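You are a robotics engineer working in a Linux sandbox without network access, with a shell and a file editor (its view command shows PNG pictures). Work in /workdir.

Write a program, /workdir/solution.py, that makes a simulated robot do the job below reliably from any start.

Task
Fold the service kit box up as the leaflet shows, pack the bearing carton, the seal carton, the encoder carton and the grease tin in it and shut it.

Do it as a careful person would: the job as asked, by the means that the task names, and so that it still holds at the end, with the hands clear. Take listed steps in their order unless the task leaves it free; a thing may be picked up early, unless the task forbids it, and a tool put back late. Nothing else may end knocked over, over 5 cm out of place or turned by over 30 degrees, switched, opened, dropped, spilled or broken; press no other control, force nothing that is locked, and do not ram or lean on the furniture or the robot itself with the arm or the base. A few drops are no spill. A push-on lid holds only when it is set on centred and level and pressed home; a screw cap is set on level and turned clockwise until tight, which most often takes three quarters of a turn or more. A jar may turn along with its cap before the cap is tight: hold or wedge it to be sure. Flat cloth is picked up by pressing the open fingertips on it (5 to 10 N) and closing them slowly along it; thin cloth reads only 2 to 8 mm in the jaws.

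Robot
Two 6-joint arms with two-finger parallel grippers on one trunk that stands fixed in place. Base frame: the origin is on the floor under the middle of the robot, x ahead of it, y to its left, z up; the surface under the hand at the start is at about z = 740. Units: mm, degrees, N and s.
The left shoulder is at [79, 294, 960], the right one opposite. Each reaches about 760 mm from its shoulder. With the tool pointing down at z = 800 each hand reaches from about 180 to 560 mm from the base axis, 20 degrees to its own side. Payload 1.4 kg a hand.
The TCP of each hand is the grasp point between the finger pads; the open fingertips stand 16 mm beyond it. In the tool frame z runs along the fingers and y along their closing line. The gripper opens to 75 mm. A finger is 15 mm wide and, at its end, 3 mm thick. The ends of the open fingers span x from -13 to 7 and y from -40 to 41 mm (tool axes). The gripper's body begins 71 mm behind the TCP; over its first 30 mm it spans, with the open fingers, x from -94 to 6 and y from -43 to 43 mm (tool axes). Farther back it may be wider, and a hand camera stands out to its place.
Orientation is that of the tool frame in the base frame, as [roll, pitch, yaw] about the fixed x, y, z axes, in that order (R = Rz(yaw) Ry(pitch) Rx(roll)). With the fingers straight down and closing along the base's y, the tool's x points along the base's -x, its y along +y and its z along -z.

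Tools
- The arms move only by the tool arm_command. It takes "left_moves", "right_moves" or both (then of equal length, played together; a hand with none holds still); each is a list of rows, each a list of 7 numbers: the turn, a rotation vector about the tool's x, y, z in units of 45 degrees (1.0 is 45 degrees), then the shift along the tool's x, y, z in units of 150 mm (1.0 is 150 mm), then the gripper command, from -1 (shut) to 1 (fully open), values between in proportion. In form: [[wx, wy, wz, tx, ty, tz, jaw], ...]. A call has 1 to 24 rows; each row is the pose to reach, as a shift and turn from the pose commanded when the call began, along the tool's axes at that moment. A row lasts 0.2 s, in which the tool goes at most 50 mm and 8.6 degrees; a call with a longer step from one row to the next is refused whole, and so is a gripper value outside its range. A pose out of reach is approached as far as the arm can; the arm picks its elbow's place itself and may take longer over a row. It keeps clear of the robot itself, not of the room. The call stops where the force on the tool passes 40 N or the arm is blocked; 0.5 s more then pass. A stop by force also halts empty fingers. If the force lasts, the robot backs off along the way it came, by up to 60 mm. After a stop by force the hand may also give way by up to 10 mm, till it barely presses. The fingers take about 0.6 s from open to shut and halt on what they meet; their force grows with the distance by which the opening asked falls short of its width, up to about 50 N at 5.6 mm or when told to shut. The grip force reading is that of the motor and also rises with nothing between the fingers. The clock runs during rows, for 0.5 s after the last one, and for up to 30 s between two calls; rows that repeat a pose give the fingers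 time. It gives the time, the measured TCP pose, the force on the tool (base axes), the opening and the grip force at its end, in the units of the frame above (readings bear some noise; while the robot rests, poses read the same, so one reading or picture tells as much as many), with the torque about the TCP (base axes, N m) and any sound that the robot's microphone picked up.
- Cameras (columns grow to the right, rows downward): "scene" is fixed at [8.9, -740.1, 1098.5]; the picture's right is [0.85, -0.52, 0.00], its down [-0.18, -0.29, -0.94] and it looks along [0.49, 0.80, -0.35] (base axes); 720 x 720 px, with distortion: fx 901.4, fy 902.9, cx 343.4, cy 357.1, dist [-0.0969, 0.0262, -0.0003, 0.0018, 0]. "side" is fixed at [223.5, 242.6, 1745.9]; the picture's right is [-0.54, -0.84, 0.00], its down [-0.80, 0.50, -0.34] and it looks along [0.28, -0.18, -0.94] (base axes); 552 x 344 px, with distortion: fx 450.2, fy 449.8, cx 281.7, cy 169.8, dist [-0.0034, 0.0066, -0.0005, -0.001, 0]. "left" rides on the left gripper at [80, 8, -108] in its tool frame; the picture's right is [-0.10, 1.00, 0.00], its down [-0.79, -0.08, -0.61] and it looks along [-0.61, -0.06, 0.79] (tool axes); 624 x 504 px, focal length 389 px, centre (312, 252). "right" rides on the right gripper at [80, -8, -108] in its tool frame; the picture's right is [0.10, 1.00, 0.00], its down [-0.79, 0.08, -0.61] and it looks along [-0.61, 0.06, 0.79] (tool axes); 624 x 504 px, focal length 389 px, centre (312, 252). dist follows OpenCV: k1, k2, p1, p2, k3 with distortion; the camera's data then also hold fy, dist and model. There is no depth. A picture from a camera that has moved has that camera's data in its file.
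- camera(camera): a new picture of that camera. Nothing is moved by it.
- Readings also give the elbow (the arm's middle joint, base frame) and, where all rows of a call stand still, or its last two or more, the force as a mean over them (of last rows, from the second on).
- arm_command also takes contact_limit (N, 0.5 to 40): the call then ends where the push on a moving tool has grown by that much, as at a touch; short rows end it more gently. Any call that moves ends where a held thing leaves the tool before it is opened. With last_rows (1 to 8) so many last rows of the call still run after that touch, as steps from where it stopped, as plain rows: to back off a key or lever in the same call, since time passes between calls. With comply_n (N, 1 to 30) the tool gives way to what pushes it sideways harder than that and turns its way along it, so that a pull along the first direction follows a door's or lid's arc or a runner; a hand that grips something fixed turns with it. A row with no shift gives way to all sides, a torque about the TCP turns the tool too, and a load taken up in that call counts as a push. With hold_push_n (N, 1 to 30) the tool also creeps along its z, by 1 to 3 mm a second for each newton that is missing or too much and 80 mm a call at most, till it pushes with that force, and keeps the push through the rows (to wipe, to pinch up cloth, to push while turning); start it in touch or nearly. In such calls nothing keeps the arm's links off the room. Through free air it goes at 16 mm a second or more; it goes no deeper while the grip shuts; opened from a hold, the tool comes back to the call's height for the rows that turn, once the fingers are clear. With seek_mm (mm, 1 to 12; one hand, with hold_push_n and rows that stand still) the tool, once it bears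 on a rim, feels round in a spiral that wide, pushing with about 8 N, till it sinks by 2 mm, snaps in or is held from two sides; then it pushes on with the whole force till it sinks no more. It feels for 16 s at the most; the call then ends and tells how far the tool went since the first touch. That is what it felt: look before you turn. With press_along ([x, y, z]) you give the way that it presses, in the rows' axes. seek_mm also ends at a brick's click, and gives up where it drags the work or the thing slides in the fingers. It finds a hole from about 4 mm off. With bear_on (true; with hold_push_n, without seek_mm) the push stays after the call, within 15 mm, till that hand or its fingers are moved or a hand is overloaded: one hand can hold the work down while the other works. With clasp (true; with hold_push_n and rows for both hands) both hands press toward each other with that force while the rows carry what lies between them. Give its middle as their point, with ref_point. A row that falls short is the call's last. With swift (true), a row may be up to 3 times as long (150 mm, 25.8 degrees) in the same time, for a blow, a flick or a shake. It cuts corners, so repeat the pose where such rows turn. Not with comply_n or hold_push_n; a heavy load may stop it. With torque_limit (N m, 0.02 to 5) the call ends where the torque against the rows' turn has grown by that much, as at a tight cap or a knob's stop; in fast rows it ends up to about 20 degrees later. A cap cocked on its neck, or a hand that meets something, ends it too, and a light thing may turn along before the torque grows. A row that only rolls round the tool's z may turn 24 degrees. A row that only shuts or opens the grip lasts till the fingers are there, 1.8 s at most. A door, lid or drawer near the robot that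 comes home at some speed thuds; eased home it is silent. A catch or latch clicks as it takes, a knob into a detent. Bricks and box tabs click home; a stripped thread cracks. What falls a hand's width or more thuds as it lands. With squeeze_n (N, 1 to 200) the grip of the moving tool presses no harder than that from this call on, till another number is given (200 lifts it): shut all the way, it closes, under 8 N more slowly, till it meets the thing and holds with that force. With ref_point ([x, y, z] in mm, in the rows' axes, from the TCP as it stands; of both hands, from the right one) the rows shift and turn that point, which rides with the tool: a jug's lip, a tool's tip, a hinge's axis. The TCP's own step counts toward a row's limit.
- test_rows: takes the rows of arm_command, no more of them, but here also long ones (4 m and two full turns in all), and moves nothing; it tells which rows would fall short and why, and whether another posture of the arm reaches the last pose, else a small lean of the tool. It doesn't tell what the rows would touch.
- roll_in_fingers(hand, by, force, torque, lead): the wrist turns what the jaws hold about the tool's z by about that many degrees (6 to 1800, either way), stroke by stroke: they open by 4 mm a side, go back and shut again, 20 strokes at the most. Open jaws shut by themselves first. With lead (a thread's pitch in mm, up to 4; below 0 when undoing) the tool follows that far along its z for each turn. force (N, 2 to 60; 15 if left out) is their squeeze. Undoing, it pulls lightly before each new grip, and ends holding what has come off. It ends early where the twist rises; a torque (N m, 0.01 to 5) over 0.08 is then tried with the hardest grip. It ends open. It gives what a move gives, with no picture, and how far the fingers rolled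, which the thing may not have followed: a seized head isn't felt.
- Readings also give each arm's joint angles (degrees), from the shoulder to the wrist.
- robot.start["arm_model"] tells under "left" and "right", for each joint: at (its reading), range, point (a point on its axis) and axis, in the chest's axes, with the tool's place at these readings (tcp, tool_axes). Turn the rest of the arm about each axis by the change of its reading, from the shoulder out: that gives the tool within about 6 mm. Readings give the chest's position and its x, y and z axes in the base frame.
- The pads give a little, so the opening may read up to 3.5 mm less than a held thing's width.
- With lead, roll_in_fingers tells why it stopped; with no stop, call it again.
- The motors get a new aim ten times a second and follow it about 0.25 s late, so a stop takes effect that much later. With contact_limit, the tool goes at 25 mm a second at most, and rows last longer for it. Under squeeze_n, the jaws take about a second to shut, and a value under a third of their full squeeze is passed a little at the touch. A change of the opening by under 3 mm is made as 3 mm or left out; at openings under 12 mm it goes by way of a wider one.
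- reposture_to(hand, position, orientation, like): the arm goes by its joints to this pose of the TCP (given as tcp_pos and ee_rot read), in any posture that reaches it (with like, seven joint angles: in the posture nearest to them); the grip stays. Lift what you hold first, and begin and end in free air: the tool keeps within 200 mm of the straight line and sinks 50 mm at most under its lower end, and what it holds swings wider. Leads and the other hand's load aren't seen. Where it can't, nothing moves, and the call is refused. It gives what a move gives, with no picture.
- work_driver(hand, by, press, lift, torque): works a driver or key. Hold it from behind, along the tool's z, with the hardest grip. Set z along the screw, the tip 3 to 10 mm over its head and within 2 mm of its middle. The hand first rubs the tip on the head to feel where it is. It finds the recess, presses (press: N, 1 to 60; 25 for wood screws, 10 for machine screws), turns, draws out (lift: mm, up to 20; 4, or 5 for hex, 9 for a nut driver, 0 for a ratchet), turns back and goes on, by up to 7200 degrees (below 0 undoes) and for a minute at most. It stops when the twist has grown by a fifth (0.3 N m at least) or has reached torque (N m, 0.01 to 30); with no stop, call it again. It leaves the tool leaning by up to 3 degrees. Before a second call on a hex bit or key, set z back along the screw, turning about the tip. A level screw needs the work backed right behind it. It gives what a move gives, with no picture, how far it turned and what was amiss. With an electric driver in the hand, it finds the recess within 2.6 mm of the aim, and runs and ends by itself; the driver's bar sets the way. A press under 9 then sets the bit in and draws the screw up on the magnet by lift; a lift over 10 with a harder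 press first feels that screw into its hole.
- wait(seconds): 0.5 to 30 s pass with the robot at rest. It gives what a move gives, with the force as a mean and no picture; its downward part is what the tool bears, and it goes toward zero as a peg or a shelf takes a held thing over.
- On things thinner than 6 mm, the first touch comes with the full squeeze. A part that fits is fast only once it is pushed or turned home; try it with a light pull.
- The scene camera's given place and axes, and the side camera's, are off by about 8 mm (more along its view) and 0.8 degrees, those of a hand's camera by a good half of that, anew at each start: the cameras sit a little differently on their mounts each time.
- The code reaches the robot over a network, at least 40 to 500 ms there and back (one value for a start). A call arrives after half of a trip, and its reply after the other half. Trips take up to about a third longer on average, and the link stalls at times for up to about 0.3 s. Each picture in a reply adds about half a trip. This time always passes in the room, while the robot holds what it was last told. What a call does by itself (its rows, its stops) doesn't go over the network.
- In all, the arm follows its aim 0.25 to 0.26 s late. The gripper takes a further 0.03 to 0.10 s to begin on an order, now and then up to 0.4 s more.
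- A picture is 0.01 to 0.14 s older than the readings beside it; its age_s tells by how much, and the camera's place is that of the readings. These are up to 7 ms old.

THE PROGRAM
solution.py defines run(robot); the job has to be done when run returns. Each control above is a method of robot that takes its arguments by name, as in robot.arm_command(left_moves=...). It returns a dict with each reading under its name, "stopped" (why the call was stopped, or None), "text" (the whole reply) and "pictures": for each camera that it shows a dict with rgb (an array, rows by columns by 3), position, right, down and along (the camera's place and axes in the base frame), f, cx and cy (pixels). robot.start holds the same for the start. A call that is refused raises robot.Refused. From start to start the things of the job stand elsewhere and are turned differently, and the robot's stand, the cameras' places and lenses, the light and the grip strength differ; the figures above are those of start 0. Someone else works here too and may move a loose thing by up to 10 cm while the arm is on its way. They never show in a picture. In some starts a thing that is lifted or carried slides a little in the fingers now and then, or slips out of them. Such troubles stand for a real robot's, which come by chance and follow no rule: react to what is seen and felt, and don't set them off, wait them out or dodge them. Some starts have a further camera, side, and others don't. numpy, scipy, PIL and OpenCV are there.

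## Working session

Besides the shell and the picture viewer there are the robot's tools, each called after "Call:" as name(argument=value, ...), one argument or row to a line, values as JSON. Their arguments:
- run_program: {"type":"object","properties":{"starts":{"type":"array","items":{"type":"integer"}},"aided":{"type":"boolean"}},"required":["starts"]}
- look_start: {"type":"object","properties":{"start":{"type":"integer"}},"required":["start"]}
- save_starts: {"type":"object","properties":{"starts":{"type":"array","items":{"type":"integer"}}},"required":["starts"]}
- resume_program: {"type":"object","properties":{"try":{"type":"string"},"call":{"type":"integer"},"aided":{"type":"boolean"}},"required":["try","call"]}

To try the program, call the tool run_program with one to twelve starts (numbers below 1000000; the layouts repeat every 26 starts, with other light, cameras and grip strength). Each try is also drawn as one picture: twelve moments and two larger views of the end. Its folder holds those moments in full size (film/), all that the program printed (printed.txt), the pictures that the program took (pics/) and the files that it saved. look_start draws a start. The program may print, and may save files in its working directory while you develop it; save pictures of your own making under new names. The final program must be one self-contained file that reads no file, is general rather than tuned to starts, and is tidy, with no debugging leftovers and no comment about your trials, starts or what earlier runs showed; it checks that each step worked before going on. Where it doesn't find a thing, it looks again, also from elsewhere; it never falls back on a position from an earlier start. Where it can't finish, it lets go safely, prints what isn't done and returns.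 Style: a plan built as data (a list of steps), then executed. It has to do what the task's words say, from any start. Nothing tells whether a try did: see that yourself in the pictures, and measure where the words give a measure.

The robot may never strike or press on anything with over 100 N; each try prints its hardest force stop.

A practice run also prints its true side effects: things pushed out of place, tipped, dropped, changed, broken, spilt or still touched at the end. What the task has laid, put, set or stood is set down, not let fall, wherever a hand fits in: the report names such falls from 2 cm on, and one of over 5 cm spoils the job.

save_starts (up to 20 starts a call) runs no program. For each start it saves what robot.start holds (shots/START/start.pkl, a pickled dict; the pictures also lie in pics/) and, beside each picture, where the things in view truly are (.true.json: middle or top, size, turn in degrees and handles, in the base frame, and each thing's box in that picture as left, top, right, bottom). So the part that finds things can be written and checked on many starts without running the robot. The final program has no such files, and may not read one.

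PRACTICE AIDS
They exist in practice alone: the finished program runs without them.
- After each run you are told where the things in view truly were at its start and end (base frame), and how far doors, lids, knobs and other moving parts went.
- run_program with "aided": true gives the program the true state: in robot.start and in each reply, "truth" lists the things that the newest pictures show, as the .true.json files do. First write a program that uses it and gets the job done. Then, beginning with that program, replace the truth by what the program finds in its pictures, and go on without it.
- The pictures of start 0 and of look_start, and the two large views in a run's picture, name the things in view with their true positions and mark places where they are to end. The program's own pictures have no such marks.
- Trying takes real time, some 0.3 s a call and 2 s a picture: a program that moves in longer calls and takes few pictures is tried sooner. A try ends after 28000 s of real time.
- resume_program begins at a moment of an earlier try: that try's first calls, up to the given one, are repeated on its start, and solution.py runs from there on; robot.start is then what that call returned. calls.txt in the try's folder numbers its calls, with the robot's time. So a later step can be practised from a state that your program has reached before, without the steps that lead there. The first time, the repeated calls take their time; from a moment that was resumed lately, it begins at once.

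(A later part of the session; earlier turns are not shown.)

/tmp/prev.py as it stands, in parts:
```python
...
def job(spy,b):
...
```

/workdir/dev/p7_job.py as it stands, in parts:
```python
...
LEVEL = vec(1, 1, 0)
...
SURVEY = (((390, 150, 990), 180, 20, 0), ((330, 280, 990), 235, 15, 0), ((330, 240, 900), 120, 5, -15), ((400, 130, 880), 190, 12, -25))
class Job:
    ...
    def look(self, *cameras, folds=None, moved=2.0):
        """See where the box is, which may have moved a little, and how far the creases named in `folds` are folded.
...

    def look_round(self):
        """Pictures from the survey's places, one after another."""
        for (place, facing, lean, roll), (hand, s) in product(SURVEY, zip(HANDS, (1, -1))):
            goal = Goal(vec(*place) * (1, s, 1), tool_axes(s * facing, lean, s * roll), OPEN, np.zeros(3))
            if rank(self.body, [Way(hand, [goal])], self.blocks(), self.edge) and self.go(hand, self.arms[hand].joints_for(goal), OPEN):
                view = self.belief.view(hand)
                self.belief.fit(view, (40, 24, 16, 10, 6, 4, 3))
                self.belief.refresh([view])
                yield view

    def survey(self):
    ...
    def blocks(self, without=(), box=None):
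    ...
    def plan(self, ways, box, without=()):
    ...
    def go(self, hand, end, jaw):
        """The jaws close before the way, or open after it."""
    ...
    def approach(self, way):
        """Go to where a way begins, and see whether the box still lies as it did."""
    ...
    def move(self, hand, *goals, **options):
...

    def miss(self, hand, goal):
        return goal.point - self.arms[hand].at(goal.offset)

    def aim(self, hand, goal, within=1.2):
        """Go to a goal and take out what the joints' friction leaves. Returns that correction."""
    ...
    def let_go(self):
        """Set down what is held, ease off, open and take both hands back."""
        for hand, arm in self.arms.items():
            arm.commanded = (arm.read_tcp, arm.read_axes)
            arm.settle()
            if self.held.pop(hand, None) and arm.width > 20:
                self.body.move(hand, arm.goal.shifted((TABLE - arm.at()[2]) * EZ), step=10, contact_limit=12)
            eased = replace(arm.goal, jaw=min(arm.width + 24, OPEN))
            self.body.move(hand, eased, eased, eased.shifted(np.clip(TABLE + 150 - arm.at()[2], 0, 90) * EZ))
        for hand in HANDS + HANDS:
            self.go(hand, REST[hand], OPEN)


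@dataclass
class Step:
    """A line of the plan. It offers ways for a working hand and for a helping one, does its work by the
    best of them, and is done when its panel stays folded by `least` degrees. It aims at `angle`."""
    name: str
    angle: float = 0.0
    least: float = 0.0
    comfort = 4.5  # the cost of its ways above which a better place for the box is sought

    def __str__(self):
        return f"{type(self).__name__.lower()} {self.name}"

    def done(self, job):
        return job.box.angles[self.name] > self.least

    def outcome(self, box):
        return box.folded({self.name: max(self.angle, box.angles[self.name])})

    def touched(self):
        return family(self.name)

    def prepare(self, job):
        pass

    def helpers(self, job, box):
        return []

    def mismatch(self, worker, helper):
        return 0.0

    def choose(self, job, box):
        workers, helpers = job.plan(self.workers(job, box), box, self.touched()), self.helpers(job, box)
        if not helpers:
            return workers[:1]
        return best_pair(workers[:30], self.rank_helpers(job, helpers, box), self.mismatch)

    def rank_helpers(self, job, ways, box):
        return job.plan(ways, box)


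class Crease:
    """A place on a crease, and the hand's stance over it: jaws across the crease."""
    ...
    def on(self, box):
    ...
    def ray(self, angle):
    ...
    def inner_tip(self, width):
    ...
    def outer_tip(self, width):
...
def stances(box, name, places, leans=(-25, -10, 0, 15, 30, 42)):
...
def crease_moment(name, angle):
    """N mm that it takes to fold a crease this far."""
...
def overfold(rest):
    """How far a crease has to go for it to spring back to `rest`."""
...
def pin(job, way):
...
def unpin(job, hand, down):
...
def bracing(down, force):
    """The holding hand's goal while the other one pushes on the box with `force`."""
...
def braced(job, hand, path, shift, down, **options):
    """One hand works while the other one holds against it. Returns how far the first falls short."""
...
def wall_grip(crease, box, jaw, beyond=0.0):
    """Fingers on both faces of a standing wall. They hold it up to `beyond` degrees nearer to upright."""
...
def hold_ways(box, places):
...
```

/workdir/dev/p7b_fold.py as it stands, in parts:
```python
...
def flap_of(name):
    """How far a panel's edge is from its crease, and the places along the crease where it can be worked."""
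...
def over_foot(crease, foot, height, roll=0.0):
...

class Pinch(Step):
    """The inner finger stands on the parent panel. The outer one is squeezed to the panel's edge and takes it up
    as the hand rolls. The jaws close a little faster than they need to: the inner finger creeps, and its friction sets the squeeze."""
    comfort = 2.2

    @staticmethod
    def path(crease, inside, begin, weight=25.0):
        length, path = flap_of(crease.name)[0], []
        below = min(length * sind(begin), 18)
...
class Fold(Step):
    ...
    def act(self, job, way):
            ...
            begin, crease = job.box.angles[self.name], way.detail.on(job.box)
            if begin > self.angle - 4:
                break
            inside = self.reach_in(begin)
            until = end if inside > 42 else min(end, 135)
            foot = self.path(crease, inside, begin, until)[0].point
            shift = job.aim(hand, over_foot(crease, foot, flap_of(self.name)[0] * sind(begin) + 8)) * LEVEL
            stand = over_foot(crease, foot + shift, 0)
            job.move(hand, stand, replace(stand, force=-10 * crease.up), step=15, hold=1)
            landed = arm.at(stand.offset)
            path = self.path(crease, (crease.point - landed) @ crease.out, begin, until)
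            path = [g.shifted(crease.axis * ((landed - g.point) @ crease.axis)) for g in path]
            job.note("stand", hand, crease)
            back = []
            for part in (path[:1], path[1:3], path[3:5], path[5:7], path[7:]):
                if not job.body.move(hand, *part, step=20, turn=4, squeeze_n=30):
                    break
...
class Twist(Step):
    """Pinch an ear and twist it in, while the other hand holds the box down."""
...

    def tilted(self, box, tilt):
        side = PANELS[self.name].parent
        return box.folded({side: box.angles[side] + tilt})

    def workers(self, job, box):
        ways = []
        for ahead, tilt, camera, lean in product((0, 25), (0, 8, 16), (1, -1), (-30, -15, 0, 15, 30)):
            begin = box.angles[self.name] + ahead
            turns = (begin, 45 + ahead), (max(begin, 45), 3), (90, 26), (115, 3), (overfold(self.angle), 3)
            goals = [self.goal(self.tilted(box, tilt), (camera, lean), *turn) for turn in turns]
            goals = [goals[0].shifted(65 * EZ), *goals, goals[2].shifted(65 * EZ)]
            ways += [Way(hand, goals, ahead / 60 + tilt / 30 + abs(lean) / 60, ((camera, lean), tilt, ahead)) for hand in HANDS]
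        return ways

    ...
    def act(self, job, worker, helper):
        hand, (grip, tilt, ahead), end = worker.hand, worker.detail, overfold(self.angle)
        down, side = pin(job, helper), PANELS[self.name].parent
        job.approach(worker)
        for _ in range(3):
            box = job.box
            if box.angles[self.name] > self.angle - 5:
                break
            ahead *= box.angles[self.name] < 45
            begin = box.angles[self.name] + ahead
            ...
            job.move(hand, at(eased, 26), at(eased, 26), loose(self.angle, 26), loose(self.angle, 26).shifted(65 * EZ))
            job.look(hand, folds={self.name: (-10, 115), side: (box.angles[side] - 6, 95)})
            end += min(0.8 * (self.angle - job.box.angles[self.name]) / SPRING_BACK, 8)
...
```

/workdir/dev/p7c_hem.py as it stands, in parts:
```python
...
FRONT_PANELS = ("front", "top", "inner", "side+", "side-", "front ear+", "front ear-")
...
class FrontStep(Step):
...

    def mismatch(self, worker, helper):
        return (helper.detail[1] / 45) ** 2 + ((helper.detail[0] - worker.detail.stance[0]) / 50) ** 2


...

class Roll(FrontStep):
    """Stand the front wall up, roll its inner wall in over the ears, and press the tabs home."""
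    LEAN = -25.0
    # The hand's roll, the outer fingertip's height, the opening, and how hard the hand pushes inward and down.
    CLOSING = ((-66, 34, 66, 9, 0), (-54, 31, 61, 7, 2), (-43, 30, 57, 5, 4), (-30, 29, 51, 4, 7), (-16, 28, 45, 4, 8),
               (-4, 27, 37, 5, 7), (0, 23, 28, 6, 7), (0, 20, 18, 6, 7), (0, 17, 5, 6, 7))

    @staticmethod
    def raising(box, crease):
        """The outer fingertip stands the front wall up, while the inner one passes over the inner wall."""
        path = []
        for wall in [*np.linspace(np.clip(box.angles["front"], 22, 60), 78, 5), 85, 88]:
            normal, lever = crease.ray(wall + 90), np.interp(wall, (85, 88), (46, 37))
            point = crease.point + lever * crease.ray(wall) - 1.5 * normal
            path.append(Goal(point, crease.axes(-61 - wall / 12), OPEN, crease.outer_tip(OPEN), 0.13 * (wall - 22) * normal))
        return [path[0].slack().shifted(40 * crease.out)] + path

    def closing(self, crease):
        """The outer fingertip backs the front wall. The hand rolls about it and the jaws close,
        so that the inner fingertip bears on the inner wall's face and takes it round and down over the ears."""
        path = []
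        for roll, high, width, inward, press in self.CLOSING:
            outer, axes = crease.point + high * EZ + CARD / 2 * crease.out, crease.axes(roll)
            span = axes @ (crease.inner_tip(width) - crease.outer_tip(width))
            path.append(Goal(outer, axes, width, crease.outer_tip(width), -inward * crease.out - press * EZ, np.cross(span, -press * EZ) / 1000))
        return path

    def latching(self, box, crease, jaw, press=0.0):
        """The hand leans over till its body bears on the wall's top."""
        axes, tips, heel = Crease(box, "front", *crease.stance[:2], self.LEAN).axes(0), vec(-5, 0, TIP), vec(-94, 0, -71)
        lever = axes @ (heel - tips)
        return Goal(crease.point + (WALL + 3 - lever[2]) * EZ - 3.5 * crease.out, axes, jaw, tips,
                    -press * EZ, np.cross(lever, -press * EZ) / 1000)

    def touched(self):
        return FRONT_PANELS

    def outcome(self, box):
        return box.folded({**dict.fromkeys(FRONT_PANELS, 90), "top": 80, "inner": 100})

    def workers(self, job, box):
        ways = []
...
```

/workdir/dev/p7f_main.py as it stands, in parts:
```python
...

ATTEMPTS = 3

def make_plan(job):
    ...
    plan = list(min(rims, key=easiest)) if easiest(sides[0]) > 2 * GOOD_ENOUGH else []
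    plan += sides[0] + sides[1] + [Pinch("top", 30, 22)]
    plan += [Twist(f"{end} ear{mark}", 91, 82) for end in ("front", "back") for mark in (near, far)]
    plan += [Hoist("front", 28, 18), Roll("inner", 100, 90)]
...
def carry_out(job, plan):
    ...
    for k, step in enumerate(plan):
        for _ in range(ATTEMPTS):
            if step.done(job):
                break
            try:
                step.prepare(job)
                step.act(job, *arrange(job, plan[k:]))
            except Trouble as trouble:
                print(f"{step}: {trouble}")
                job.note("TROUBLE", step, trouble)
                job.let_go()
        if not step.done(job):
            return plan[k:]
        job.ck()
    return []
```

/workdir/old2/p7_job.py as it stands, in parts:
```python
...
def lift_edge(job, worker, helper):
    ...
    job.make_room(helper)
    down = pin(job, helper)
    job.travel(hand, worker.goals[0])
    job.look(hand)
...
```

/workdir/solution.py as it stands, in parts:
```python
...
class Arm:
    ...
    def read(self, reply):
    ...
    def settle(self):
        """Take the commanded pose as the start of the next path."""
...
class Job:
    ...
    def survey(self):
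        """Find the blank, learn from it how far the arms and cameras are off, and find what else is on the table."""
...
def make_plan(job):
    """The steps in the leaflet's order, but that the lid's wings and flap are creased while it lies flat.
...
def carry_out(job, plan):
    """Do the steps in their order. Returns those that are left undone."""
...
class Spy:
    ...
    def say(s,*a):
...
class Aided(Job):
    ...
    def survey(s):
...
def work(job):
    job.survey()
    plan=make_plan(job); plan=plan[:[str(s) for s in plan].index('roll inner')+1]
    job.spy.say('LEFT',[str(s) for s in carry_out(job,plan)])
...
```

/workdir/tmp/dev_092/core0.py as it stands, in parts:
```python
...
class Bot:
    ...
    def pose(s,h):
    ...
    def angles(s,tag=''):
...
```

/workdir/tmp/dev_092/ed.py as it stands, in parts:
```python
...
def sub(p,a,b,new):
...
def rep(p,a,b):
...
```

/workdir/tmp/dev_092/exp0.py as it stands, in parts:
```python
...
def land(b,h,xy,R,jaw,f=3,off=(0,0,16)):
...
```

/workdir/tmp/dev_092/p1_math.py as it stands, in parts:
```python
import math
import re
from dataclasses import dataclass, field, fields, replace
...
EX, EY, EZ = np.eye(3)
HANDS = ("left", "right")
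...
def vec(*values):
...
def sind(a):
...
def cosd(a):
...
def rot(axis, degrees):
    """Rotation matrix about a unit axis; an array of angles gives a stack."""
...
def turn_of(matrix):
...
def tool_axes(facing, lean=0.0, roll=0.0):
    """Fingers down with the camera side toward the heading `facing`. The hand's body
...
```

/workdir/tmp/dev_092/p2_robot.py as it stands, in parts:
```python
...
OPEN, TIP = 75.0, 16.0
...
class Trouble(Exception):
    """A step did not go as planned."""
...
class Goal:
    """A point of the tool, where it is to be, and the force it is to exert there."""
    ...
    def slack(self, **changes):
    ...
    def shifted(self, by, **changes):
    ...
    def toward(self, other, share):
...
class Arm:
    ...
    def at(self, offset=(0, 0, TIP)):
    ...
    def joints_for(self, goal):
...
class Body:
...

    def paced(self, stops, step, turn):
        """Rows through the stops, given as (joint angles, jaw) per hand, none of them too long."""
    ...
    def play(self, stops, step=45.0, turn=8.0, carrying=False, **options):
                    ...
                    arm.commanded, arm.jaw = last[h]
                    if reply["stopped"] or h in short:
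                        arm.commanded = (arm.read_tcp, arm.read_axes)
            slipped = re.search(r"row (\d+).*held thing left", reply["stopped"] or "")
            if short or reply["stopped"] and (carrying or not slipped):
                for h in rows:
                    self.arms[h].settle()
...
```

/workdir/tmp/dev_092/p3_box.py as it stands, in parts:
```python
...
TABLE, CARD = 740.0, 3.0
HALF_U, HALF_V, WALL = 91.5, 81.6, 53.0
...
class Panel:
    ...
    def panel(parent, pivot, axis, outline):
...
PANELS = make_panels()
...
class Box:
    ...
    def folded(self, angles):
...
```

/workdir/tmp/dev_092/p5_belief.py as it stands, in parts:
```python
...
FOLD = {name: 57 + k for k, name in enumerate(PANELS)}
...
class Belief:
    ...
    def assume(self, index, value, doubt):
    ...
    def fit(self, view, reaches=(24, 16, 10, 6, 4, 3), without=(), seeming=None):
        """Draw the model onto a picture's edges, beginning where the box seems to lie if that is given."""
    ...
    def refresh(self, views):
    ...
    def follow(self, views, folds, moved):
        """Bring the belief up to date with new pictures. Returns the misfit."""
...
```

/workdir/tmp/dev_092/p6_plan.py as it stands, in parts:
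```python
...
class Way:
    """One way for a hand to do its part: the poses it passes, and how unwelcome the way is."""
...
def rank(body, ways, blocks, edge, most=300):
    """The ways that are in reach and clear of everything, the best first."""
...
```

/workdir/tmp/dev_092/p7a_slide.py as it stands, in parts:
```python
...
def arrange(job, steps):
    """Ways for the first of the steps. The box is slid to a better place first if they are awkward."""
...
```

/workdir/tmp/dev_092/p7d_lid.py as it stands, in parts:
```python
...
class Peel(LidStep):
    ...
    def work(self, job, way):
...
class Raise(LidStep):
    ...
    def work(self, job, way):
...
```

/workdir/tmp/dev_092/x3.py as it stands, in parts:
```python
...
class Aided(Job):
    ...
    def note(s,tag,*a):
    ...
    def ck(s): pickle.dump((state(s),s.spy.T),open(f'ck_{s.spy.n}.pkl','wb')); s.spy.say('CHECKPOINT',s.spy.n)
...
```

```bash
cd /workdir; cp -r dev tmp/dev_093; cat dev/p7d_lid.py dev/p7e_pack.py; grep -n "def likeness" -A22 dev/p4_see.py
```

```text
# ------------------------------------------------------------------ the lid

class LidStep(Step):
    """The helping hand holds the box by a wall, at its front."""

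    def touched(self):
        return family("back")

    def helpers(self, job, box):
        return hold_ways(box, {"front": (-40, 0, 40), "side+": (-48,), "side-": (-48,)})

    def rank_helpers(self, job, ways, box):
        return job.plan(ways, box, FRONT_PANELS)

    def act(self, job, worker, helper):
        grip = hold(job, helper)
        job.move(helper.hand, replace(grip, force=-12 * EZ))
        job.approach(worker)
        self.work(job, worker)
        release(job, helper.hand, grip)
        job.look(worker.hand, helper.hand, folds={"back": (0, 45), "lid": (0, 25)})


class Peel(LidStep):
    """Take the lid off the table by its flap."""

    def done(self, job):
        return lid_slope(job.box) > self.least

    @staticmethod
    def path(box, crease, end):
        shapes = [box.folded({"back": back, "lid": min(back / 2, 10), "flap": box.angles["flap"] - min(back / 4, 5)})
                  for back in np.linspace(box.angles["back"], end, 8)]
        return [wall_grip(crease, shape, 0) for shape in shapes]

    def workers(self, job, box):
        ways = []
        for (hand, crease, cost), end in product(stances(box, "flap", (-25, 0, 25)), (55, 48, 42)):
            path = self.path(box, crease, end)
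            goals = [drawn_back(path[0], 55), drawn_back(path[0], 0), path[-1], drawn_back(path[2], 55)]
            ways.append(Way(hand, goals, cost + (55 - end) / 8, (crease, end)))
        return ways

    def work(self, job, way):
        hand, path = way.hand, self.path(job.box, *way.detail)
        shift = job.aim(hand, drawn_back(path[0], 35))
        job.move(hand, path[0].shifted(shift, jaw=36), step=20)
        job.move(hand, path[0].shifted(shift), hold=3, squeeze_n=20)
        job.move(hand, *path)
        job.aim(hand, path[-1], 3)
        job.move(hand, *path[:1:-1], *(drawn_back(path[2], by) for by in (0, 0, 55)))


# The lid's way: the back wall's angle and the lid's, how far along the lid the leading fingertip is,
# the hand's roll, its opening and its push. At the end the other finger stands behind the back wall.
LID_WAY = np.array([(8, 0, 125, -70, 0, 0), (20, 2, 124, -70, 0, 0.5), (32, 6, 120, -70, 0, 1), (50, 9, 100, -66, 0, 1.5),
                    (75, 10, 78, -58, 0, 2), (91, 14, 62, -48, 0, 2.5), (90, 30, 60, -42, OPEN, 2.5), (90, 45, 60, -38, OPEN, 3),
                    (90, 68, 60, -38, OPEN, 3.5), (90, 90, 60, -34, OPEN, 6)])
FLEX = 0.4  # mm that a fingertip yields to each newton without the readings showing it


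def lid_slope(box):
    return box.angles["back"] + box.angles["lid"]


def lid_goal(box, crease, slope):
    """The leading fingertip on the lid's outer face, when the lid has turned this far in all."""
    back, lid, along, roll, jaw, push = (np.interp(slope, LID_WAY[:, :2].sum(1), column) for column in LID_WAY.T)
    crease, shape = crease.on(box), box.folded({"back": back, "lid": lid})
    off = np.interp(slope, (8, 22, 38, 140, 150), (17, 11, 4, 3.5, 1.5))
    point = shape.on("lid", crease.stance[0], LID_V + along, FLEX * push - off)
    return Goal(point, crease.axes(roll), jaw, vec(0, crease.camera * jaw / 2, TIP), push * crease.ray(slope + 90))


def push_ways(box, end):
    ways = []
    for hand, crease, _ in stances(box, "back", (-30, 0, 30), (-40, -25, -10, 10, 25, 40)):
        goals = [lid_goal(box, crease, slope) for slope in np.linspace(lid_slope(box), end, 5)]
        behind = goals[0].slack().shifted(85 * crease.out)
        ways.append(Way(hand, [behind] + goals, (abs(crease.lean) + abs(crease.stance[0])) / 60, crease))
    return ways


def push_lid(job, way, begin, end, shifts):
    for slope in [s for s in (30, 50, 70, 88, 104, 120, 135, 144, 150, 155) if begin + 3 < s <= end]:
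        job.track({way.hand: lid_goal(job.box, way.detail, slope)}, shifts, step=20)
        job.note("  slope %.0f" % slope, shifts[way.hand].round(), job.arms[way.hand].load.round(), job.spy.angles())


def get_under_lid(job, way):
    first = lid_goal(job.box, way.detail, lid_slope(job.box))
    job.move(way.hand, first.shifted(job.aim(way.hand, first.slack().shifted(85 * way.detail.out), 2) - 3 * EZ))


class Raise(LidStep):
    """Push the lid up till the back wall stands, which sets its crease."""

    def workers(self, job, box):
        return push_ways(box, 104)

    def rank_helpers(self, job, ways, box):
        return job.plan(ways, box.folded({"back": 90, "lid": 18}), FRONT_PANELS)

    def work(self, job, way):
        get_under_lid(job, way)
        push_lid(job, way, lid_slope(job.box), 104, {way.hand: np.zeros(3)})
        back = [lid_goal(job.box, way.detail, slope).slack() for slope in (85, 70, 55, 40)]
        job.move(way.hand, *back, back[-1].shifted(70 * way.detail.out))


class Shut(Step):
    """One hand pushes the lid over. The other one first keeps the box from sliding, then steers the flap in."""
    LEAN, TUCK = 54.0, 155.0

    def done(self, job):
        return lid_slope(job.box) > 172 and job.box.angles["flap"] > 72

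    def touched(self):
        return family("back")

    def from_front(self, box, v, height, push=0.0):
        """The open hand leans so far that its fingers' sloping edges stand upright."""
        return Goal(box.at(0, v, height), tool_axes(box.yaw - 90, self.LEAN), OPEN, vec(-1, 0, TIP), push * box.axes[:, 1])

    def on_flap(self, box, slope, flap, push):
        """The fingertips on the flap's outer face, near its edge."""
        shape = box.folded({"back": 90, "lid": slope - 90, "flap": flap})
        _, v, height = (shape.on("flap", 0, FLAP_V + 35, -CARD / 2) - box.at(0, 0)) @ box.axes
        return self.from_front(box, v, max(height, 60), push)

    def workers(self, job, box):
        return push_ways(box, self.TUCK)

    def helpers(self, job, box):
        goals = [self.from_front(box, v, height) for v, height in ((-118, 36), (-83, 36), (-64, 68))]
        return [Way(hand, goals) for hand in HANDS]

    def rank_helpers(self, job, ways, box):
        return job.plan(ways, box, family("back"))

    def act(self, job, worker, helper):
        front, rear, shifts = helper.hand, worker.hand, {worker.hand: np.zeros(3)}
        job.approach(helper)
        ahead, stop = -job.box.axes[:, 1], self.from_front(job.box, -HALF_V - CARD / 2, 36)
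        job.move(front, stop.shifted(job.aim(front, stop.shifted(10 * ahead)) - ahead), step=8)
        job.approach(worker)
        get_under_lid(job, worker)
        push_lid(job, worker, lid_slope(job.box), 135, shifts)
        job.ck()
        job.look(front, folds={"back": (85, 95), "lid": (25, 65)})
        box = job.box
        beside = self.on_flap(box, self.TUCK, box.angles["flap"], 0).shifted(20 * ahead)
        job.move(front, job.arms[front].goal.shifted(30 * ahead), beside.shifted(15 * ahead))
        push_lid(job, worker, 135, self.TUCK, shifts)
        shifts[front] = job.aim(front, beside)
        for slope, flap, push in ((155, 76, 1), (155, 90, 2), (156, 104, 3), (160, 103, 3), (164, 101, 3), (168, 98, 3), (171, 96, 2)):
            on_lid, on_flap = lid_goal(box, worker.detail, slope), self.on_flap(box, slope, flap, push)
            job.track({front: on_flap, rear: replace(on_lid, force=on_lid.force + 0.5 * push * ahead)}, shifts, 0.5, step=10)
            job.note("  tuck", slope, flap, [shifts[h].round() for h in (front, rear)], job.spy.angles())
        free = on_flap.slack().shifted(shifts[front])
        job.follow({front: [free, free.shifted(40 * ahead + 10 * EZ)], rear: [on_lid.shifted(shifts[rear])]}, step=12)
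        home = lid_goal(box, worker.detail, 180).shifted(shifts[rear])
        job.move(rear, home, step=12, hold=3)
        job.move(rear, home.slack(), home.slack().shifted(70 * EZ - 30 * ahead))
        for name in ("wing+", "wing-", "flap"):
            job.belief.assume([FOLD[name]], 89, 1.0)
        job.look(front, rear, folds={"back": (80, 95), "lid": (55, 95)})


# ------------------------------------------------------------------ packing

CELLS = {"encoder carton": (-39, 33), "grease tin": (40, 36), "seal carton": (40, -29), "bearing carton": (-40, -33)}
CARRY_LEANS = (-20, 0, 15, 30, 40, 48)
PAD = vec(-1, 0, 9)


class Pack(Step):
    """Put a thing down in its corner of the box."""

    def done(self, job):
        """It lies in the box, clear of where the wings and the flap will come."""
        if self.name not in job.things:
            return False
        thing = job.things[self.name]
        points = corners((-1, 1), (-1, 1), [0]) * thing.half * (0.8 if "tin" in self.name else 1) @ thing.axes.T + thing.centre
        return bool((np.abs((points - job.box.at(0, 4)) @ job.box.axes)[:, :2] < (83, 72)).all())

    def prepare(self, job):
        job.find(self.name)

    def outcome(self, box):
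        return box

    @staticmethod
    def astride(foot, facing, lean, jaw):
        """The middle of the pads over a place, and the fingertips just clear of it."""
        axes = tool_axes(facing, lean)
        return Goal(foot + (3.5 + (axes @ (PAD - tip_point(lean)))[2]) * EZ, axes, jaw, PAD)

    def grasp(self, thing, turn, lean):
        return self.astride(thing.centre - thing.half[2] * EZ, heading(thing.axes[:, 0]) + turn, lean, OPEN)

    def pickers(self, job):
        thing, ways, round_ = job.things[self.name], [], "tin" in self.name
        for turn, lean, hand in product(range(0, 360, 15), CARRY_LEANS, HANDS):
            width, askew = 2 * thing.half[int((turn + 45) % 180 < 90)], 0 if round_ else abs(wrap(4 * turn)) / 4
            if width < 55 and askew < 20:
                down = self.grasp(thing, turn, lean)
                ways.append(Way(hand, [down.shifted(85 * EZ), down], abs(lean - 5) / 60 + askew / 10, (turn, lean, width)))
        return ways

    def workers(self, job, box):
        ways = []
        for facing, lean, hand in product(range(0, 360, 90), CARRY_LEANS, HANDS):
            down = self.astride(box.at(*CELLS[self.name]), box.yaw + facing, lean, 60)
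            ways.append(Way(hand, [down.shifted(85 * EZ), down], 0.5 * ("encoder" in self.name and facing % 180 > 0), (facing, lean)))
        return ways

    def choose(self, job, box):
        picks, places = job.plan(self.pickers(job), job.box, [self.name]), job.plan(self.workers(job, box), box, CELLS)
        pairs = [(a, b) for a, b in product(picks, places) if a.hand == b.hand and a.detail[1] == b.detail[1]]
        if not pairs:
            raise Trouble("it cannot be both taken and set down")
        pick, place = min(pairs, key=lambda pair: pair[0].cost + pair[1].cost)
        return replace(pick, cost=0.0), place

    def act(self, job, pick, place):
        hand, arm, (turn, lean, width), cell = pick.hand, job.arms[pick.hand], pick.detail, CELLS[self.name]
        before = job.things[self.name]
        job.travel(hand, pick.goals[0])
        if not job.spot(self.name, job.look(hand), before.centre, 60):
            raise Trouble("it is not where it was")
        thing = job.things[self.name]
        turned = wrap(2 * (heading(thing.axes[:, 0]) - heading(before.axes[:, 0]))) / 2
        if thing.half[0] - thing.half[1] < 3:
            turned, width = wrap(4 * turned) / 4, 2 * thing.half[0]
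        if np.linalg.norm(thing.centre - before.centre) > 25 or abs(turned) > 20:
            raise Trouble("it has moved")
        down = self.grasp(replace(thing, axes=before.axes), turn + turned, lean)
        down = down.shifted(job.aim(hand, down.shifted(24 * EZ)))
        job.move(hand, down, step=15)
        job.move(hand, replace(down, jaw=0), hold=3, squeeze_n=20)
        job.note("  gripped", arm.width, width, arm.at(down.offset).round(), arm.load.round(1))
        if abs(arm.width - width) > 9:
            raise Trouble("the fingers did not close on it")
        job.held[hand] = self.name
        job.move(hand, down.shifted(85 * EZ, jaw=0), carrying=True)
        job.travel(hand, replace(place.goals[0], jaw=0))
        job.look(hand)
        down = self.astride(job.box.at(*cell), job.box.yaw + place.detail[0], lean, 0)
        down = down.shifted(job.aim(hand, down.shifted(60 * EZ)))
        job.move(hand, down.shifted(10 * EZ), replace(down, force=-5 * EZ), step=15, carrying=True)
        job.note("  set", arm.width, (arm.at(down.offset) - job.box.at(*cell, 4)).round(), arm.load.round(1))
        job.held[hand] = None
        job.move(hand, replace(down, jaw=width + 12), hold=2)
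        job.move(hand, down.shifted(85 * EZ, jaw=width + 12))
        if not job.spot(self.name, job.look(hand), down.point, 90):
            raise Trouble("it is not seen in the box")
        job.note("  at", ((job.things[self.name].centre - job.box.at(0, 0)) @ job.box.axes).round())
170:def likeness(view, boxes, chosen):
171-    """How well each of several boxes, which differ in the chosen edges, explains a picture:
172-    its outline is to hold card and no table, and where it shows an edge the picture is to have one."""
173-    camera, lines = view.camera, [edge_lines(view, box, chosen) for box in boxes]
174-    pixels = np.concatenate([pixel for _, _, pixel, _, _ in lines])
175-    if len(pixels) < 20:
176-        return np.zeros(len(boxes))
177-    low, high, card = pixels.min(0) - 3, pixels.max(0) + 3, view.evidence("card")
178-    grid = low + (high - low) * (np.arange(3000)[:, None] * (0.7548777, 0.5698403) % 1)
179-    rays, worth, scores = camera.rays(grid), view.sample(card, grid) * np.prod(high - low) / len(grid) / 60, []
180-    for box, (panels, places, pixel, normal, scale) in zip(boxes, lines):
181-        across = pixel[:, None] + np.arange(-4, 4.1)[:, None] * normal[:, None]
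182-        patch = across + np.linspace(-2.5, 2.5, 6)[:, None, None, None] * (normal[:, ::-1] * (1, -1) * scale[:, None])[:, None]
183-        light, warmth = (view.sample(image, patch).mean(0) for image in (view.light, view.warmth))
184-        contrast = (np.abs(light[:, 4:8] - light[:, 1:5]) + 0.15 * np.abs(warmth[:, 4:8] - warmth[:, 1:5])).max(1)
185-        shown = box.first_hit(camera.position, placed(box, panels, places) - camera.position) > 0.99
186-        shown &= np.abs(view.sample(card, across[:, ::8])).min(1) > 0.5
187-        edges = np.clip(contrast / 0.07 - 1, -1, 1.5) * shown * np.minimum(scale, 3) / 3
188-        scores.append(edges.sum() + worth[np.isfinite(box.first_hit(camera.position, rays))].sum())
189-    return np.array(scores)
190-
191-
192-def fingertips(view, expected):
```

```bash
cd /workdir/dev; python3 - <<'EOF'
from ed import *
sub('p7b','class Pinch(Step):','@dataclass\nclass Fold','''@dataclass
class Pinch(Step):
    """The inner finger stands on the parent panel. The outer one is squeezed to the panel's
    edge and takes it up as the hand rolls, by `roll` at the most."""
    roll: float = 40.0
    comfort = 2.2

    def path(self, crease, inside, begin, weight=24.0):
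        length, foot, path = flap_of(crease.name)[0], crease.point - inside * crease.out + CARD / 2 * crease.up, []
        below = min(length * sind(begin), 16)
        for angle in np.arange(begin, 100, 5):
            span = crease.point + length * crease.ray(angle) - CARD / 2 * crease.ray(angle + 90) - foot
            width = math.sqrt(span @ span - below ** 2)
            roll = math.degrees(math.atan2(span @ crease.up, span @ crease.out) - math.atan2(below, width))
            lift = crease_moment(crease.name, angle - 0.7 * begin) / length * crease.ray(angle + 90)
            if roll < self.roll:
                path.append(Goal(foot, crease.axes(roll), 0, crease.inner_tip(width), -weight * crease.up, np.cross(span, lift) / 1000))
        return [replace(path[0], moment=np.cross(12 * crease.out, path[0].force) / 1000)] + path[1:]

    def workers(self, job, box):
        (length, places), ways = flap_of(self.name), []
        for hand, crease, cost in stances(box, self.name, places):
            path = [replace(g, jaw=length + 10) for g in self.path(crease, OPEN - length - 7, 10)]
            ways.append(Way(hand, [over_foot(crease, path[0].point, h, -2.3) for h in (70, 0)] + path[:2] + path[-1:], cost, crease))
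        return ways

    def act(self, job, way):
        hand, arm, length = way.hand, job.arms[way.hand], flap_of(self.name)[0]
        job.approach(way)
        for _ in range(5):
            if self.done(job):
                break
            begin, crease = max(job.box.angles[self.name], 0), way.detail.on(job.box)
            foot = self.path(crease, OPEN - length * cosd(begin) - 7, begin)[0].point
            shift = job.aim(hand, over_foot(crease, foot, 8 + length * sind(begin), -2.3)) * LEVEL
            stand = over_foot(crease, foot + shift, 0, -2.3)
            both = replace(stand, force=-13 * crease.up, moment=np.cross(25 * crease.out, -13 * crease.up) / 1000)
            job.land(hand, stand, both)
            job.move(hand, replace(both, jaw=0, offset=crease.inner_tip(OPEN - 10), force=both.force - 2 * crease.out), hold=2, squeeze_n=5)
            job.note("touch", hand, crease)
            if arm.width > length * cosd(begin) + 3:
                path = self.path(crease, arm.width - length * cosd(begin), begin)
                shift = (arm.at(crease.inner_tip(arm.width)) - path[0].point) * LEVEL
                job.move(hand, path[0].shifted(shift), step=12)
                for part in (path[:1], path[1:4], path[4:7], path[7:]):
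                    if part and not job.body.move(hand, *(g.shifted(shift) for g in part), turn=6, step=30, squeeze_n=18):
                        break
                    job.note("roll", hand, crease)
            foot = arm.at(crease.inner_tip(arm.width))
            job.move(hand, replace(over_foot(crease, foot, 0, 15), force=-5 * crease.up), *(over_foot(crease, foot, h) for h in (8, 70)))
            job.look(hand, folds={self.name: (begin - 5, 80)})


''')
rep('p7b','''job.move(hand, stand, replace(stand, force=-10 * crease.up), step=15, hold=1)''','''job.land(hand, stand, replace(stand, force=-10 * crease.up))''')
rep('p7b','''    def tilted(self, box, tilt):''','''    def creases(self):
        return {self.name: (-10, 115), PANELS[self.name].parent: (55, 95)}

    def tilted(self, box, tilt):''')
rep('p7b','''(max(begin, 45), 3), (90, 26), (115, 3), (overfold(self.angle), 3)''','''(max(begin, 45), 3), (self.angle, 26), (110, 3), (overfold(self.angle), 3)''')
rep('p7b','''        down, side = pin(job, helper), PANELS[self.name].parent
''','''        down = pin(job, helper)
''')
rep('p7b','''folds={self.name: (-10, 115), side: (box.angles[side] - 6, 95)})''','''folds=self.creases())''')
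rep('p7b','''if box.angles[self.name] > self.angle - 5:
                break
            ahead''','''if box.angles[self.name] > self.angle - 8:
                break
            ahead''')
rep('p7','''    def miss(self, hand, goal):''','''    def land(self, hand, touching, pressing):
        """Come down gently on something hard."""
        self.move(hand, touching.shifted(6 * EZ), step=15)
        self.move(hand, touching, touching.toward(pressing, 0.4), step=5)
        self.move(hand, pressing, step=12)

    def miss(self, hand, goal):''')
rep('p7','''            eased = replace(arm.goal, jaw=min(arm.width + 24, OPEN))
            self.body.move(hand, eased, eased, eased.shifted(np.clip(TABLE + 150 - arm.at()[2], 0, 90) * EZ))
''','''            eased, rise = replace(arm.goal, jaw=min(arm.width + 24, OPEN)), np.clip(TABLE + 150 - arm.at()[2], 0, 90)
            back = eased.shifted(-0.5 * rise * eased.axes[:, 2])
            self.body.move(hand, eased, eased, back, back.shifted(0.6 * rise * EZ))
''')
rep('p7','''    def look_round(self):
        """Pictures from the survey's places, one after another."""
        for (place, facing, lean, roll), (hand, s) in product(SURVEY, zip(HANDS, (1, -1))):
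            goal = Goal(vec(*place) * (1, s, 1), tool_axes(s * facing, lean, s * roll), OPEN, np.zeros(3))
            if rank(self.body, [Way(hand, [goal])], self.blocks(), self.edge) and self.go(hand, self.arms[hand].joints_for(goal), OPEN):
                view = self.belief.view(hand)
                self.belief.fit(view, (40, 24, 16, 10, 6, 4, 3))
                self.belief.refresh([view])
                yield view
''','''    def lookouts(self, places):
        """Take the hands to such of the places as are free, one after another."""
        for (place, facing, lean, roll), (hand, s) in product(places, zip(HANDS, (1, -1))):
            goal = Goal(vec(*place) * (1, s, 1), tool_axes(s * facing, lean, s * roll), OPEN, np.zeros(3))
            if rank(self.body, [Way(hand, [goal])], self.blocks(), self.edge) and self.go(hand, self.arms[hand].joints_for(goal), OPEN):
                yield hand

    def look_round(self):
        """Pictures from the survey's places."""
        for hand in self.lookouts(SURVEY):
            view = self.belief.view(hand)
            self.belief.fit(view, (40, 24, 16, 10, 6, 4, 3))
            self.belief.refresh([view])
            yield view

    def review(self, creases):
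        """After trouble: see with all cameras where the box lies and what became of the creases in work."""
        self.look(*self.fixed, *self.lookouts(SURVEY[:1]), folds=creases, moved=8)
''')
rep('p7','''    def prepare(self, job):
        pass
''','''    def creases(self):
        """The creases that it bends, and the angles between which they may come to rest."""
        return {self.name: (-5, 110)}

    def prepare(self, job):
        pass
''')
rep('p7d','''    def helpers(self, job, box):
        return hold_ways(box, {"front"''','''    def creases(self):
        return {"back": (0, 45), "lid": (0, 25)}

    def helpers(self, job, box):
        return hold_ways(box, {"front"''')
rep('p7d','''folds={"back": (0, 45), "lid": (0, 25)})''','''folds=self.creases())''')
rep('p7d','''    def from_front(self''','''    def creases(self):
        return {"back": (20, 95), "lid": (0, 95)}

    def from_front(self''')
rep('p7e','''    def prepare(self, job):''','''    def creases(self):
        return {}

    def prepare(self, job):''')
rep('p7f','''        for _ in range(ATTEMPTS):
            if step.done(job):
                break
            try:
                step.prepare(job)
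                step.act(job, *arrange(job, plan[k:]))
            except Trouble as trouble:
                print(f"{step}: {trouble}")
                job.note("TROUBLE", step, trouble)
                job.let_go()
        if not step.done(job):
            return plan[k:]
''','''        troubled = False
        for attempt in range(ATTEMPTS + 1):
            try:
                if troubled:
                    job.review(step.creases())
                troubled = False
                if step.done(job) or attempt == ATTEMPTS:
                    break
                step.prepare(job)
                step.act(job, *arrange(job, plan[k:]))
            except Trouble as trouble:
                print(f"{step}: {trouble}")
                job.note("TROUBLE", step, trouble)
                job.let_go()
                troubled = True
        if troubled or not step.done(job):
            return plan[k:]
''')
rep('p7f','ATTEMPTS = 3','ATTEMPTS = 5')
rep('p7f','''[Pinch("top", 30, 22)]
    plan += [Twist(f"{end} ear{mark}", 91, 82) for end in ("front", "back") for mark in (near, far)]''','''[Pinch("top", 28, 20, roll=52)]
    plan += [Twist(f"{end} ear{mark}", *angles) for end, angles in (("front", (73, 60)), ("back", (91, 80))) for mark in (near, far)]''')
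rep('p2','''                    if reply["stopped"] or h in short:
                        arm.commanded = (arm.read_tcp, arm.read_axes)
''','''                    if reply["stopped"] or h in short:
                        arm.commanded = (arm.read_tcp, arm.read_axes)
            for h in short * (not reply["stopped"]):
                self.stay(h, reply)
''')
rep('p2','''    def paced(self''','''    def stay(self, hand, reply):
        """Command the pose that a hand reads, so that its next rows begin from a known one."""
        with suppress(self.robot.Refused):
            self.robot.reposture_to(hand=hand, position=reply[f"{hand}_tcp_pos"], orientation=reply[f"{hand}_ee_rot"],
                                    like=reply[f"{hand}_joint angles"])

    def paced(self''')
rep('p1','import math\n','import math\n')
sub('p7c','class Roll(FrontStep):','','''class Roll(FrontStep):
    """Stand the front wall up, roll its inner wall in over the ears, and press the tabs home."""
    LEAN = -25.0
    # The hand's roll, the outer fingertip's height, the opening, and how hard the hand pushes inward and down.
    CLOSING = ((-66, 36, 66, 8, 2), (-54, 31, 61, 6, 3), (-43, 30, 57, 3, 4), (-30, 29, 51, 1, 6), (-16, 28, 45, 1, 7),
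               (-4, 27, 37, 3, 7), (0, 24, 28, 5, 6), (0, 22, 18, 6, 5))
    # The opening, the squeeze that brings the tabs over their slots, and the press on the wall's top.
    LATCHING = ((0, 50, 0), (0, 13, 12), (0, 13, 22), (0, 13, 28), (0, 13, 33), (15, 13, 28), (15, 13, 33),
                (24, 13, 26), (0, 50, 14), (0, 13, 22), (0, 13, 33), (15, 13, 28), (15, 13, 33))

    @staticmethod
    def raising(box, crease):
        """The outer fingertip stands the front wall up, while the inner one passes over the inner wall."""
        path, rest = [], np.clip(box.angles["front"], 22, 60)
        for wall in [*np.linspace(rest, 80, 8), 85]:
            normal, push = crease.ray(wall + 90), min(0.16 * (wall - rest), 0.06 * wall + 1.7)
            force = push * (normal - np.interp(wall, (45, 65), (0, 0.45)) * crease.ray(wall))
            path.append(Goal(crease.point + 45 * crease.ray(wall) - 1.5 * normal, crease.axes(-61 - wall / 12), OPEN, crease.outer_tip(OPEN), force))
        return [path[0].shifted(40 * crease.out)] + path

    def closing(self, crease):
        """The outer fingertip backs the front wall. The hand rolls about it and the jaws close,
        so that the inner fingertip bears on the inner wall's face and takes it round and down over the ears."""
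        path = []
        for roll, high, width, inward, press in self.CLOSING:
            outer, axes = crease.point + high * EZ + CARD * crease.out, crease.axes(roll)
            span = axes @ (crease.inner_tip(width) - crease.outer_tip(width))
            path.append(Goal(outer, axes, width, crease.outer_tip(width), -inward * crease.out - press * EZ, np.cross(span, -press * EZ) / 1000))
        return path

    def latching(self, box, crease, jaw, press=0.0):
        """The hand leans over till its body bears on the wall's top."""
        axes, tips, heel = Crease(box, "front", *crease.stance[:2], self.LEAN).axes(0), vec(-5, 0, TIP), vec(-94, 0, -71)
        lever = axes @ (heel - tips)
        return Goal(crease.point + (WALL + 3 - lever[2]) * EZ - 3.5 * crease.out, axes, jaw, tips,
                    -press * EZ - 4 * crease.out, np.cross(lever, -press * EZ) / 1000)

    def touched(self):
        return FRONT_PANELS

    def outcome(self, box):
        return box.folded({**dict.fromkeys(FRONT_PANELS, 90), "top": 80, "inner": 100})

    def done(self, job):
        return job.box.angles["front"] > 84 and job.box.angles["top"] + job.box.angles["inner"] > 165

    def workers(self, job, box):
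        ways = []
        for camera, lean, hand in product((1, -1), (-20, -8, 8, 20, 32), HANDS):
            crease = Crease(box, "front", -40 * camera, camera, lean)
            up, close = self.raising(box, crease), self.closing(crease)
            goals = [up[0].shifted(20 * EZ + 15 * crease.out), up[1], up[-1], close[0], close[4], close[-1],
                     self.latching(box, crease, 10, 30), wall_grip(crease, self.outcome(box), 40).shifted(60 * EZ)]
            ways.append(Way(hand, goals, abs(lean) / 60, crease))
        return ways

    def act(self, job, worker, helper):
        hand, arm, down = worker.hand, job.arms[worker.hand], pin(job, helper)
        job.approach(worker)
        box, crease = job.box, worker.detail.on(job.box)

        def check():
            tip = arm.at(crease.outer_tip(arm.width)) - crease.point
            if tip[2] > WALL - 2 or tip @ crease.out < -8:
                raise Trouble("the fingertip has slipped over the wall's top")

        start, *path = self.raising(box, crease)
        shift, turn = job.aim(hand, start), 0.0
        for goal in path:
            shift = shift + 0.6 * braced(job, hand, [goal], shift, down, step=12)
            job.note("", hand, crease)
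        job.ck()
        job.body.sounds.clear()
        for goal in self.closing(crease):
            for _ in range(3):
                check()
                told = goal.shifted(shift, axes=rot(crease.axis, turn) @ goal.axes)
                job.follow({hand: [told], helper.hand: [bracing(down, goal.force)]}, step=15, squeeze_n=35)
                miss, lag = job.miss(hand, goal), turn_of(goal.axes @ arm.pose()[1].T) @ crease.axis
                shift, turn = np.clip(shift + 0.5 * miss, -30, 30), np.clip(turn + 0.6 * lag, -14, 14)
                job.note("w%.0f" % goal.jaw, hand, crease)
                if np.radians(lag) * goal.jaw - miss[2] < 5:
                    break
        check()
        job.ck()
        leant = self.latching(box, crease, 18).shifted(5 * EZ)
        job.follow({hand: [goal.slack().shifted(shift * LEVEL / 2), leant], helper.hand: [down]}, step=15)
        shift = np.clip(job.miss(hand, leant), -8, 8) * LEVEL
        job.note("leant", hand, crease)
        for jaw, squeeze, press in self.LATCHING:
            if "click" in job.body.sounds:
                break
            job.move(hand, self.latching(box, crease, jaw, press).shifted(shift), step=15, hold=4 if squeeze > 20 else 1, squeeze_n=squeeze)
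            job.note("w%d s%d p%d" % (jaw, squeeze, press), hand, crease)
        free = self.latching(box, crease, 40).slack().shifted(shift)
        job.move(hand, replace(free, jaw=arm.jaw), free, free, worker.goals[-1])
        unpin(job, helper.hand, down)
        if "click" in job.body.sounds:
            job.look(hand, "scene", expected=self.outcome(box))
        else:
            job.review(self.creases())
''')
rep('p7c','''    def mismatch(self, worker, helper):''','''    def creases(self):
        return {"front": (0, 95), "top": (15, 90), "inner": (0, 105)}

    def mismatch(self, worker, helper):''')
rep('p7c','''        if "click" in job.body.sounds:
            job.look(hand, "scene", expected=self.outcome(box))
''','''        if "click" in job.body.sounds:
            for name in FRONT_PANELS:
                job.belief.assume([FOLD[name]], self.outcome(box).angles[name], 3.0)
            job.look(hand, "scene")
''')
EOF
head -22 p1_math.py; cat ed.py; grep -n "def assume" -A8 p5_belief.py
```

```text
import math
import re
from dataclasses import dataclass, field, fields, replace
from itertools import product

import cv2
import numpy as np
from scipy.spatial.transform import Rotation

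EX, EY, EZ = np.eye(3)
HANDS = ("left", "right")


# ---------------------------------------------------------------- geometry

def vec(*values):
    return np.array(values, float)


def unit(v):
    return np.asarray(v, float) / np.linalg.norm(v)

import glob
def path(p): return (glob.glob(f'/workdir/dev/{p}_*.py')+glob.glob(f'/workdir/dev/{p}.py'))[0]
def sub(p,a,b,new):
    p=path(p); s=open(p).read(); i=s.index(a); j=s.index(b,i) if b else len(s); open(p,'w').write(s[:i]+new+s[j:])
def rep(p,a,b):
    p=path(p); s=open(p).read(); assert a in s,a; open(p,'w').write(s.replace(a,b))
58:    def assume(self, index, value, doubt):
59-        self.x[index] = value
60-        self.cov[index, :] = self.cov[:, index] = 0
61-        index = np.arange(len(self.x))[index]
62-        self.cov[index, index] = np.square(doubt)
63-
64-    def expect_place(self, box, doubt):
65-        self.assume(BLOCK["place"], (*box.centre, box.yaw), (doubt, doubt, doubt / 3))
66-
```

```bash
cd /workdir/dev; python3 - <<'EOF'
from ed import *
rep('p1','from dataclasses import','from contextlib import suppress\nfrom dataclasses import')
rep('p7c','''            if "click" in job.body.sounds:
                break
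            job.move(hand, self.latching(box, crease, jaw, press).shifted(shift), step=15, hold=4 if squeeze > 20 else 1, squeeze_n=squeeze)
            job.note("w%d s%d p%d" % (jaw, squeeze, press), hand, crease)
        free =''','''            if "click" not in job.body.sounds:
                job.body.move(hand, self.latching(box, crease, jaw, press).shifted(shift), step=15, hold=4 if squeeze > 20 else 1, squeeze_n=squeeze)
                job.note("w%d s%d p%d" % (jaw, squeeze, press), hand, crease)
        latched = "click" in job.body.sounds
        for name in FRONT_PANELS * latched:
            job.belief.assume([FOLD[name]], self.outcome(box).angles[name], 3.0)
        free =''')
rep('p7c','''        if "click" in job.body.sounds:
            for name in FRONT_PANELS:
                job.belief.assume([FOLD[name]], self.outcome(box).angles[name], 3.0)
            job.look(hand, "scene")''','''        if latched:
            job.look(hand, "scene")''')
EOF
cd ..; cat > tmp/body.txt <<'EOF'
job.survey()
a=job.arms['left']; r=job.spy.wait(seconds=0.5); a.read(r); job.spy.say('before',a.read_tcp,a.commanded[0].round(1))
a.commanded=(a.read_tcp,a.read_axes); job.body.stay('left',r); a.settle(); job.spy.say(job.spy.log[-1][1],job.spy.log[-1][2]['text'][:200].replace('\n',' | '))
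job.move('left',a.goal.shifted(-30*EZ)); job.spy.say('after',a.read_tcp,a.commanded[0].round(1))
plan=make_plan(job); plan=plan[:[str(s) for s in plan].index('roll inner')+1]
job.spy.say('LEFT',[str(s) for s in carry_out(job,plan)])
EOF
bash dev/mk.sh < tmp/body.txt; python3 -c "import solution; print('ok')"; cat dev/mk.sh; tail -22 solution.py | head -30
```

```text
ok
cd /workdir; (cat dev/p1_math.py dev/p1b_shape.py dev/p2_robot.py dev/p3_box.py dev/p4_see.py dev/p5_belief.py dev/p5b_find.py dev/p6_plan.py dev/p7*.py dev/dbg.py dev/x3.py; echo; echo "def work(job):"; sed 's/^/    /'; cat <<G
def run(robot):
    spy=Spy(robot); job=Aided(spy)
    try: work(job)
    except Trouble as e: spy.say('TROUBLE',e)
    finally: spy.dump()
G
) > solution.py
            s.spy.say('  ',tag,'out',f(c.outer_tip(m.width)),'in',f(c.inner_tip(m.width)),'ph%.0f'%math.degrees(math.atan2(R[:,2]@c.out,-R[:,2]@c.up)),'w%.0f S%.0f'%(m.width,m.grip),m.load.round().astype(int).tolist(),defl(m),'|',o.load.round().astype(int).tolist(),s.spy.angles())
        else: s.spy.say(tag,*a)
    def ck(s): pickle.dump((state(s),s.spy.T),open(f'ck_{s.spy.n}.pkl','wb')); s.spy.say('CHECKPOINT',s.spy.n)
    def back(s,run,n):
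        d,s.spy.T=pickle.load(open(glob.glob(f'/workdir/runs/{run}*')[0]+f'/ck_{n}.pkl','rb')); set_state(s,d); s.spy.n=n
def from_step(job,name,count=99):
    global ATTEMPTS, effort
    ATTEMPTS=1; keep=effort; effort=lambda *a:(0,None); plan=make_plan(job); effort=keep
    job.spy.say('LEFT',[str(s) for s in carry_out(job,plan[[str(s) for s in plan].index(name):][:count])])

def work(job):
    job.survey()
    a=job.arms['left']; r=job.spy.wait(seconds=0.5); a.read(r); job.spy.say('before',a.read_tcp,a.commanded[0].round(1))
    a.commanded=(a.read_tcp,a.read_axes); job.body.stay('left',r); a.settle(); job.spy.say(job.spy.log[-1][1],job.spy.log[-1][2]['text'][:200].replace('\n',' | '))
    job.move('left',a.goal.shifted(-30*EZ)); job.spy.say('after',a.read_tcp,a.commanded[0].round(1))
    plan=make_plan(job); plan=plan[:[str(s) for s in plan].index('roll inner')+1]
    job.spy.say('LEFT',[str(s) for s in carry_out(job,plan)])
def run(robot):
    spy=Spy(robot); job=Aided(spy)
    try: work(job)
    except Trouble as e: spy.say('TROUBLE',e)
    finally: spy.dump()
```

```bash
cd /workdir; sed -i '/^plan=make_plan/c plan=make_plan(job)' tmp/body.txt; bash dev/mk.sh < tmp/body.txt; python3 -c "import solution; print('ok')"; tail -8 solution.py | head -3
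```

```text
ok
    job.move('left',a.goal.shifted(-30*EZ)); job.spy.say('after',a.read_tcp,a.commanded[0].round(1))
    plan=make_plan(job)
    job.spy.say('LEFT',[str(s) for s in carry_out(job,plan)])
```

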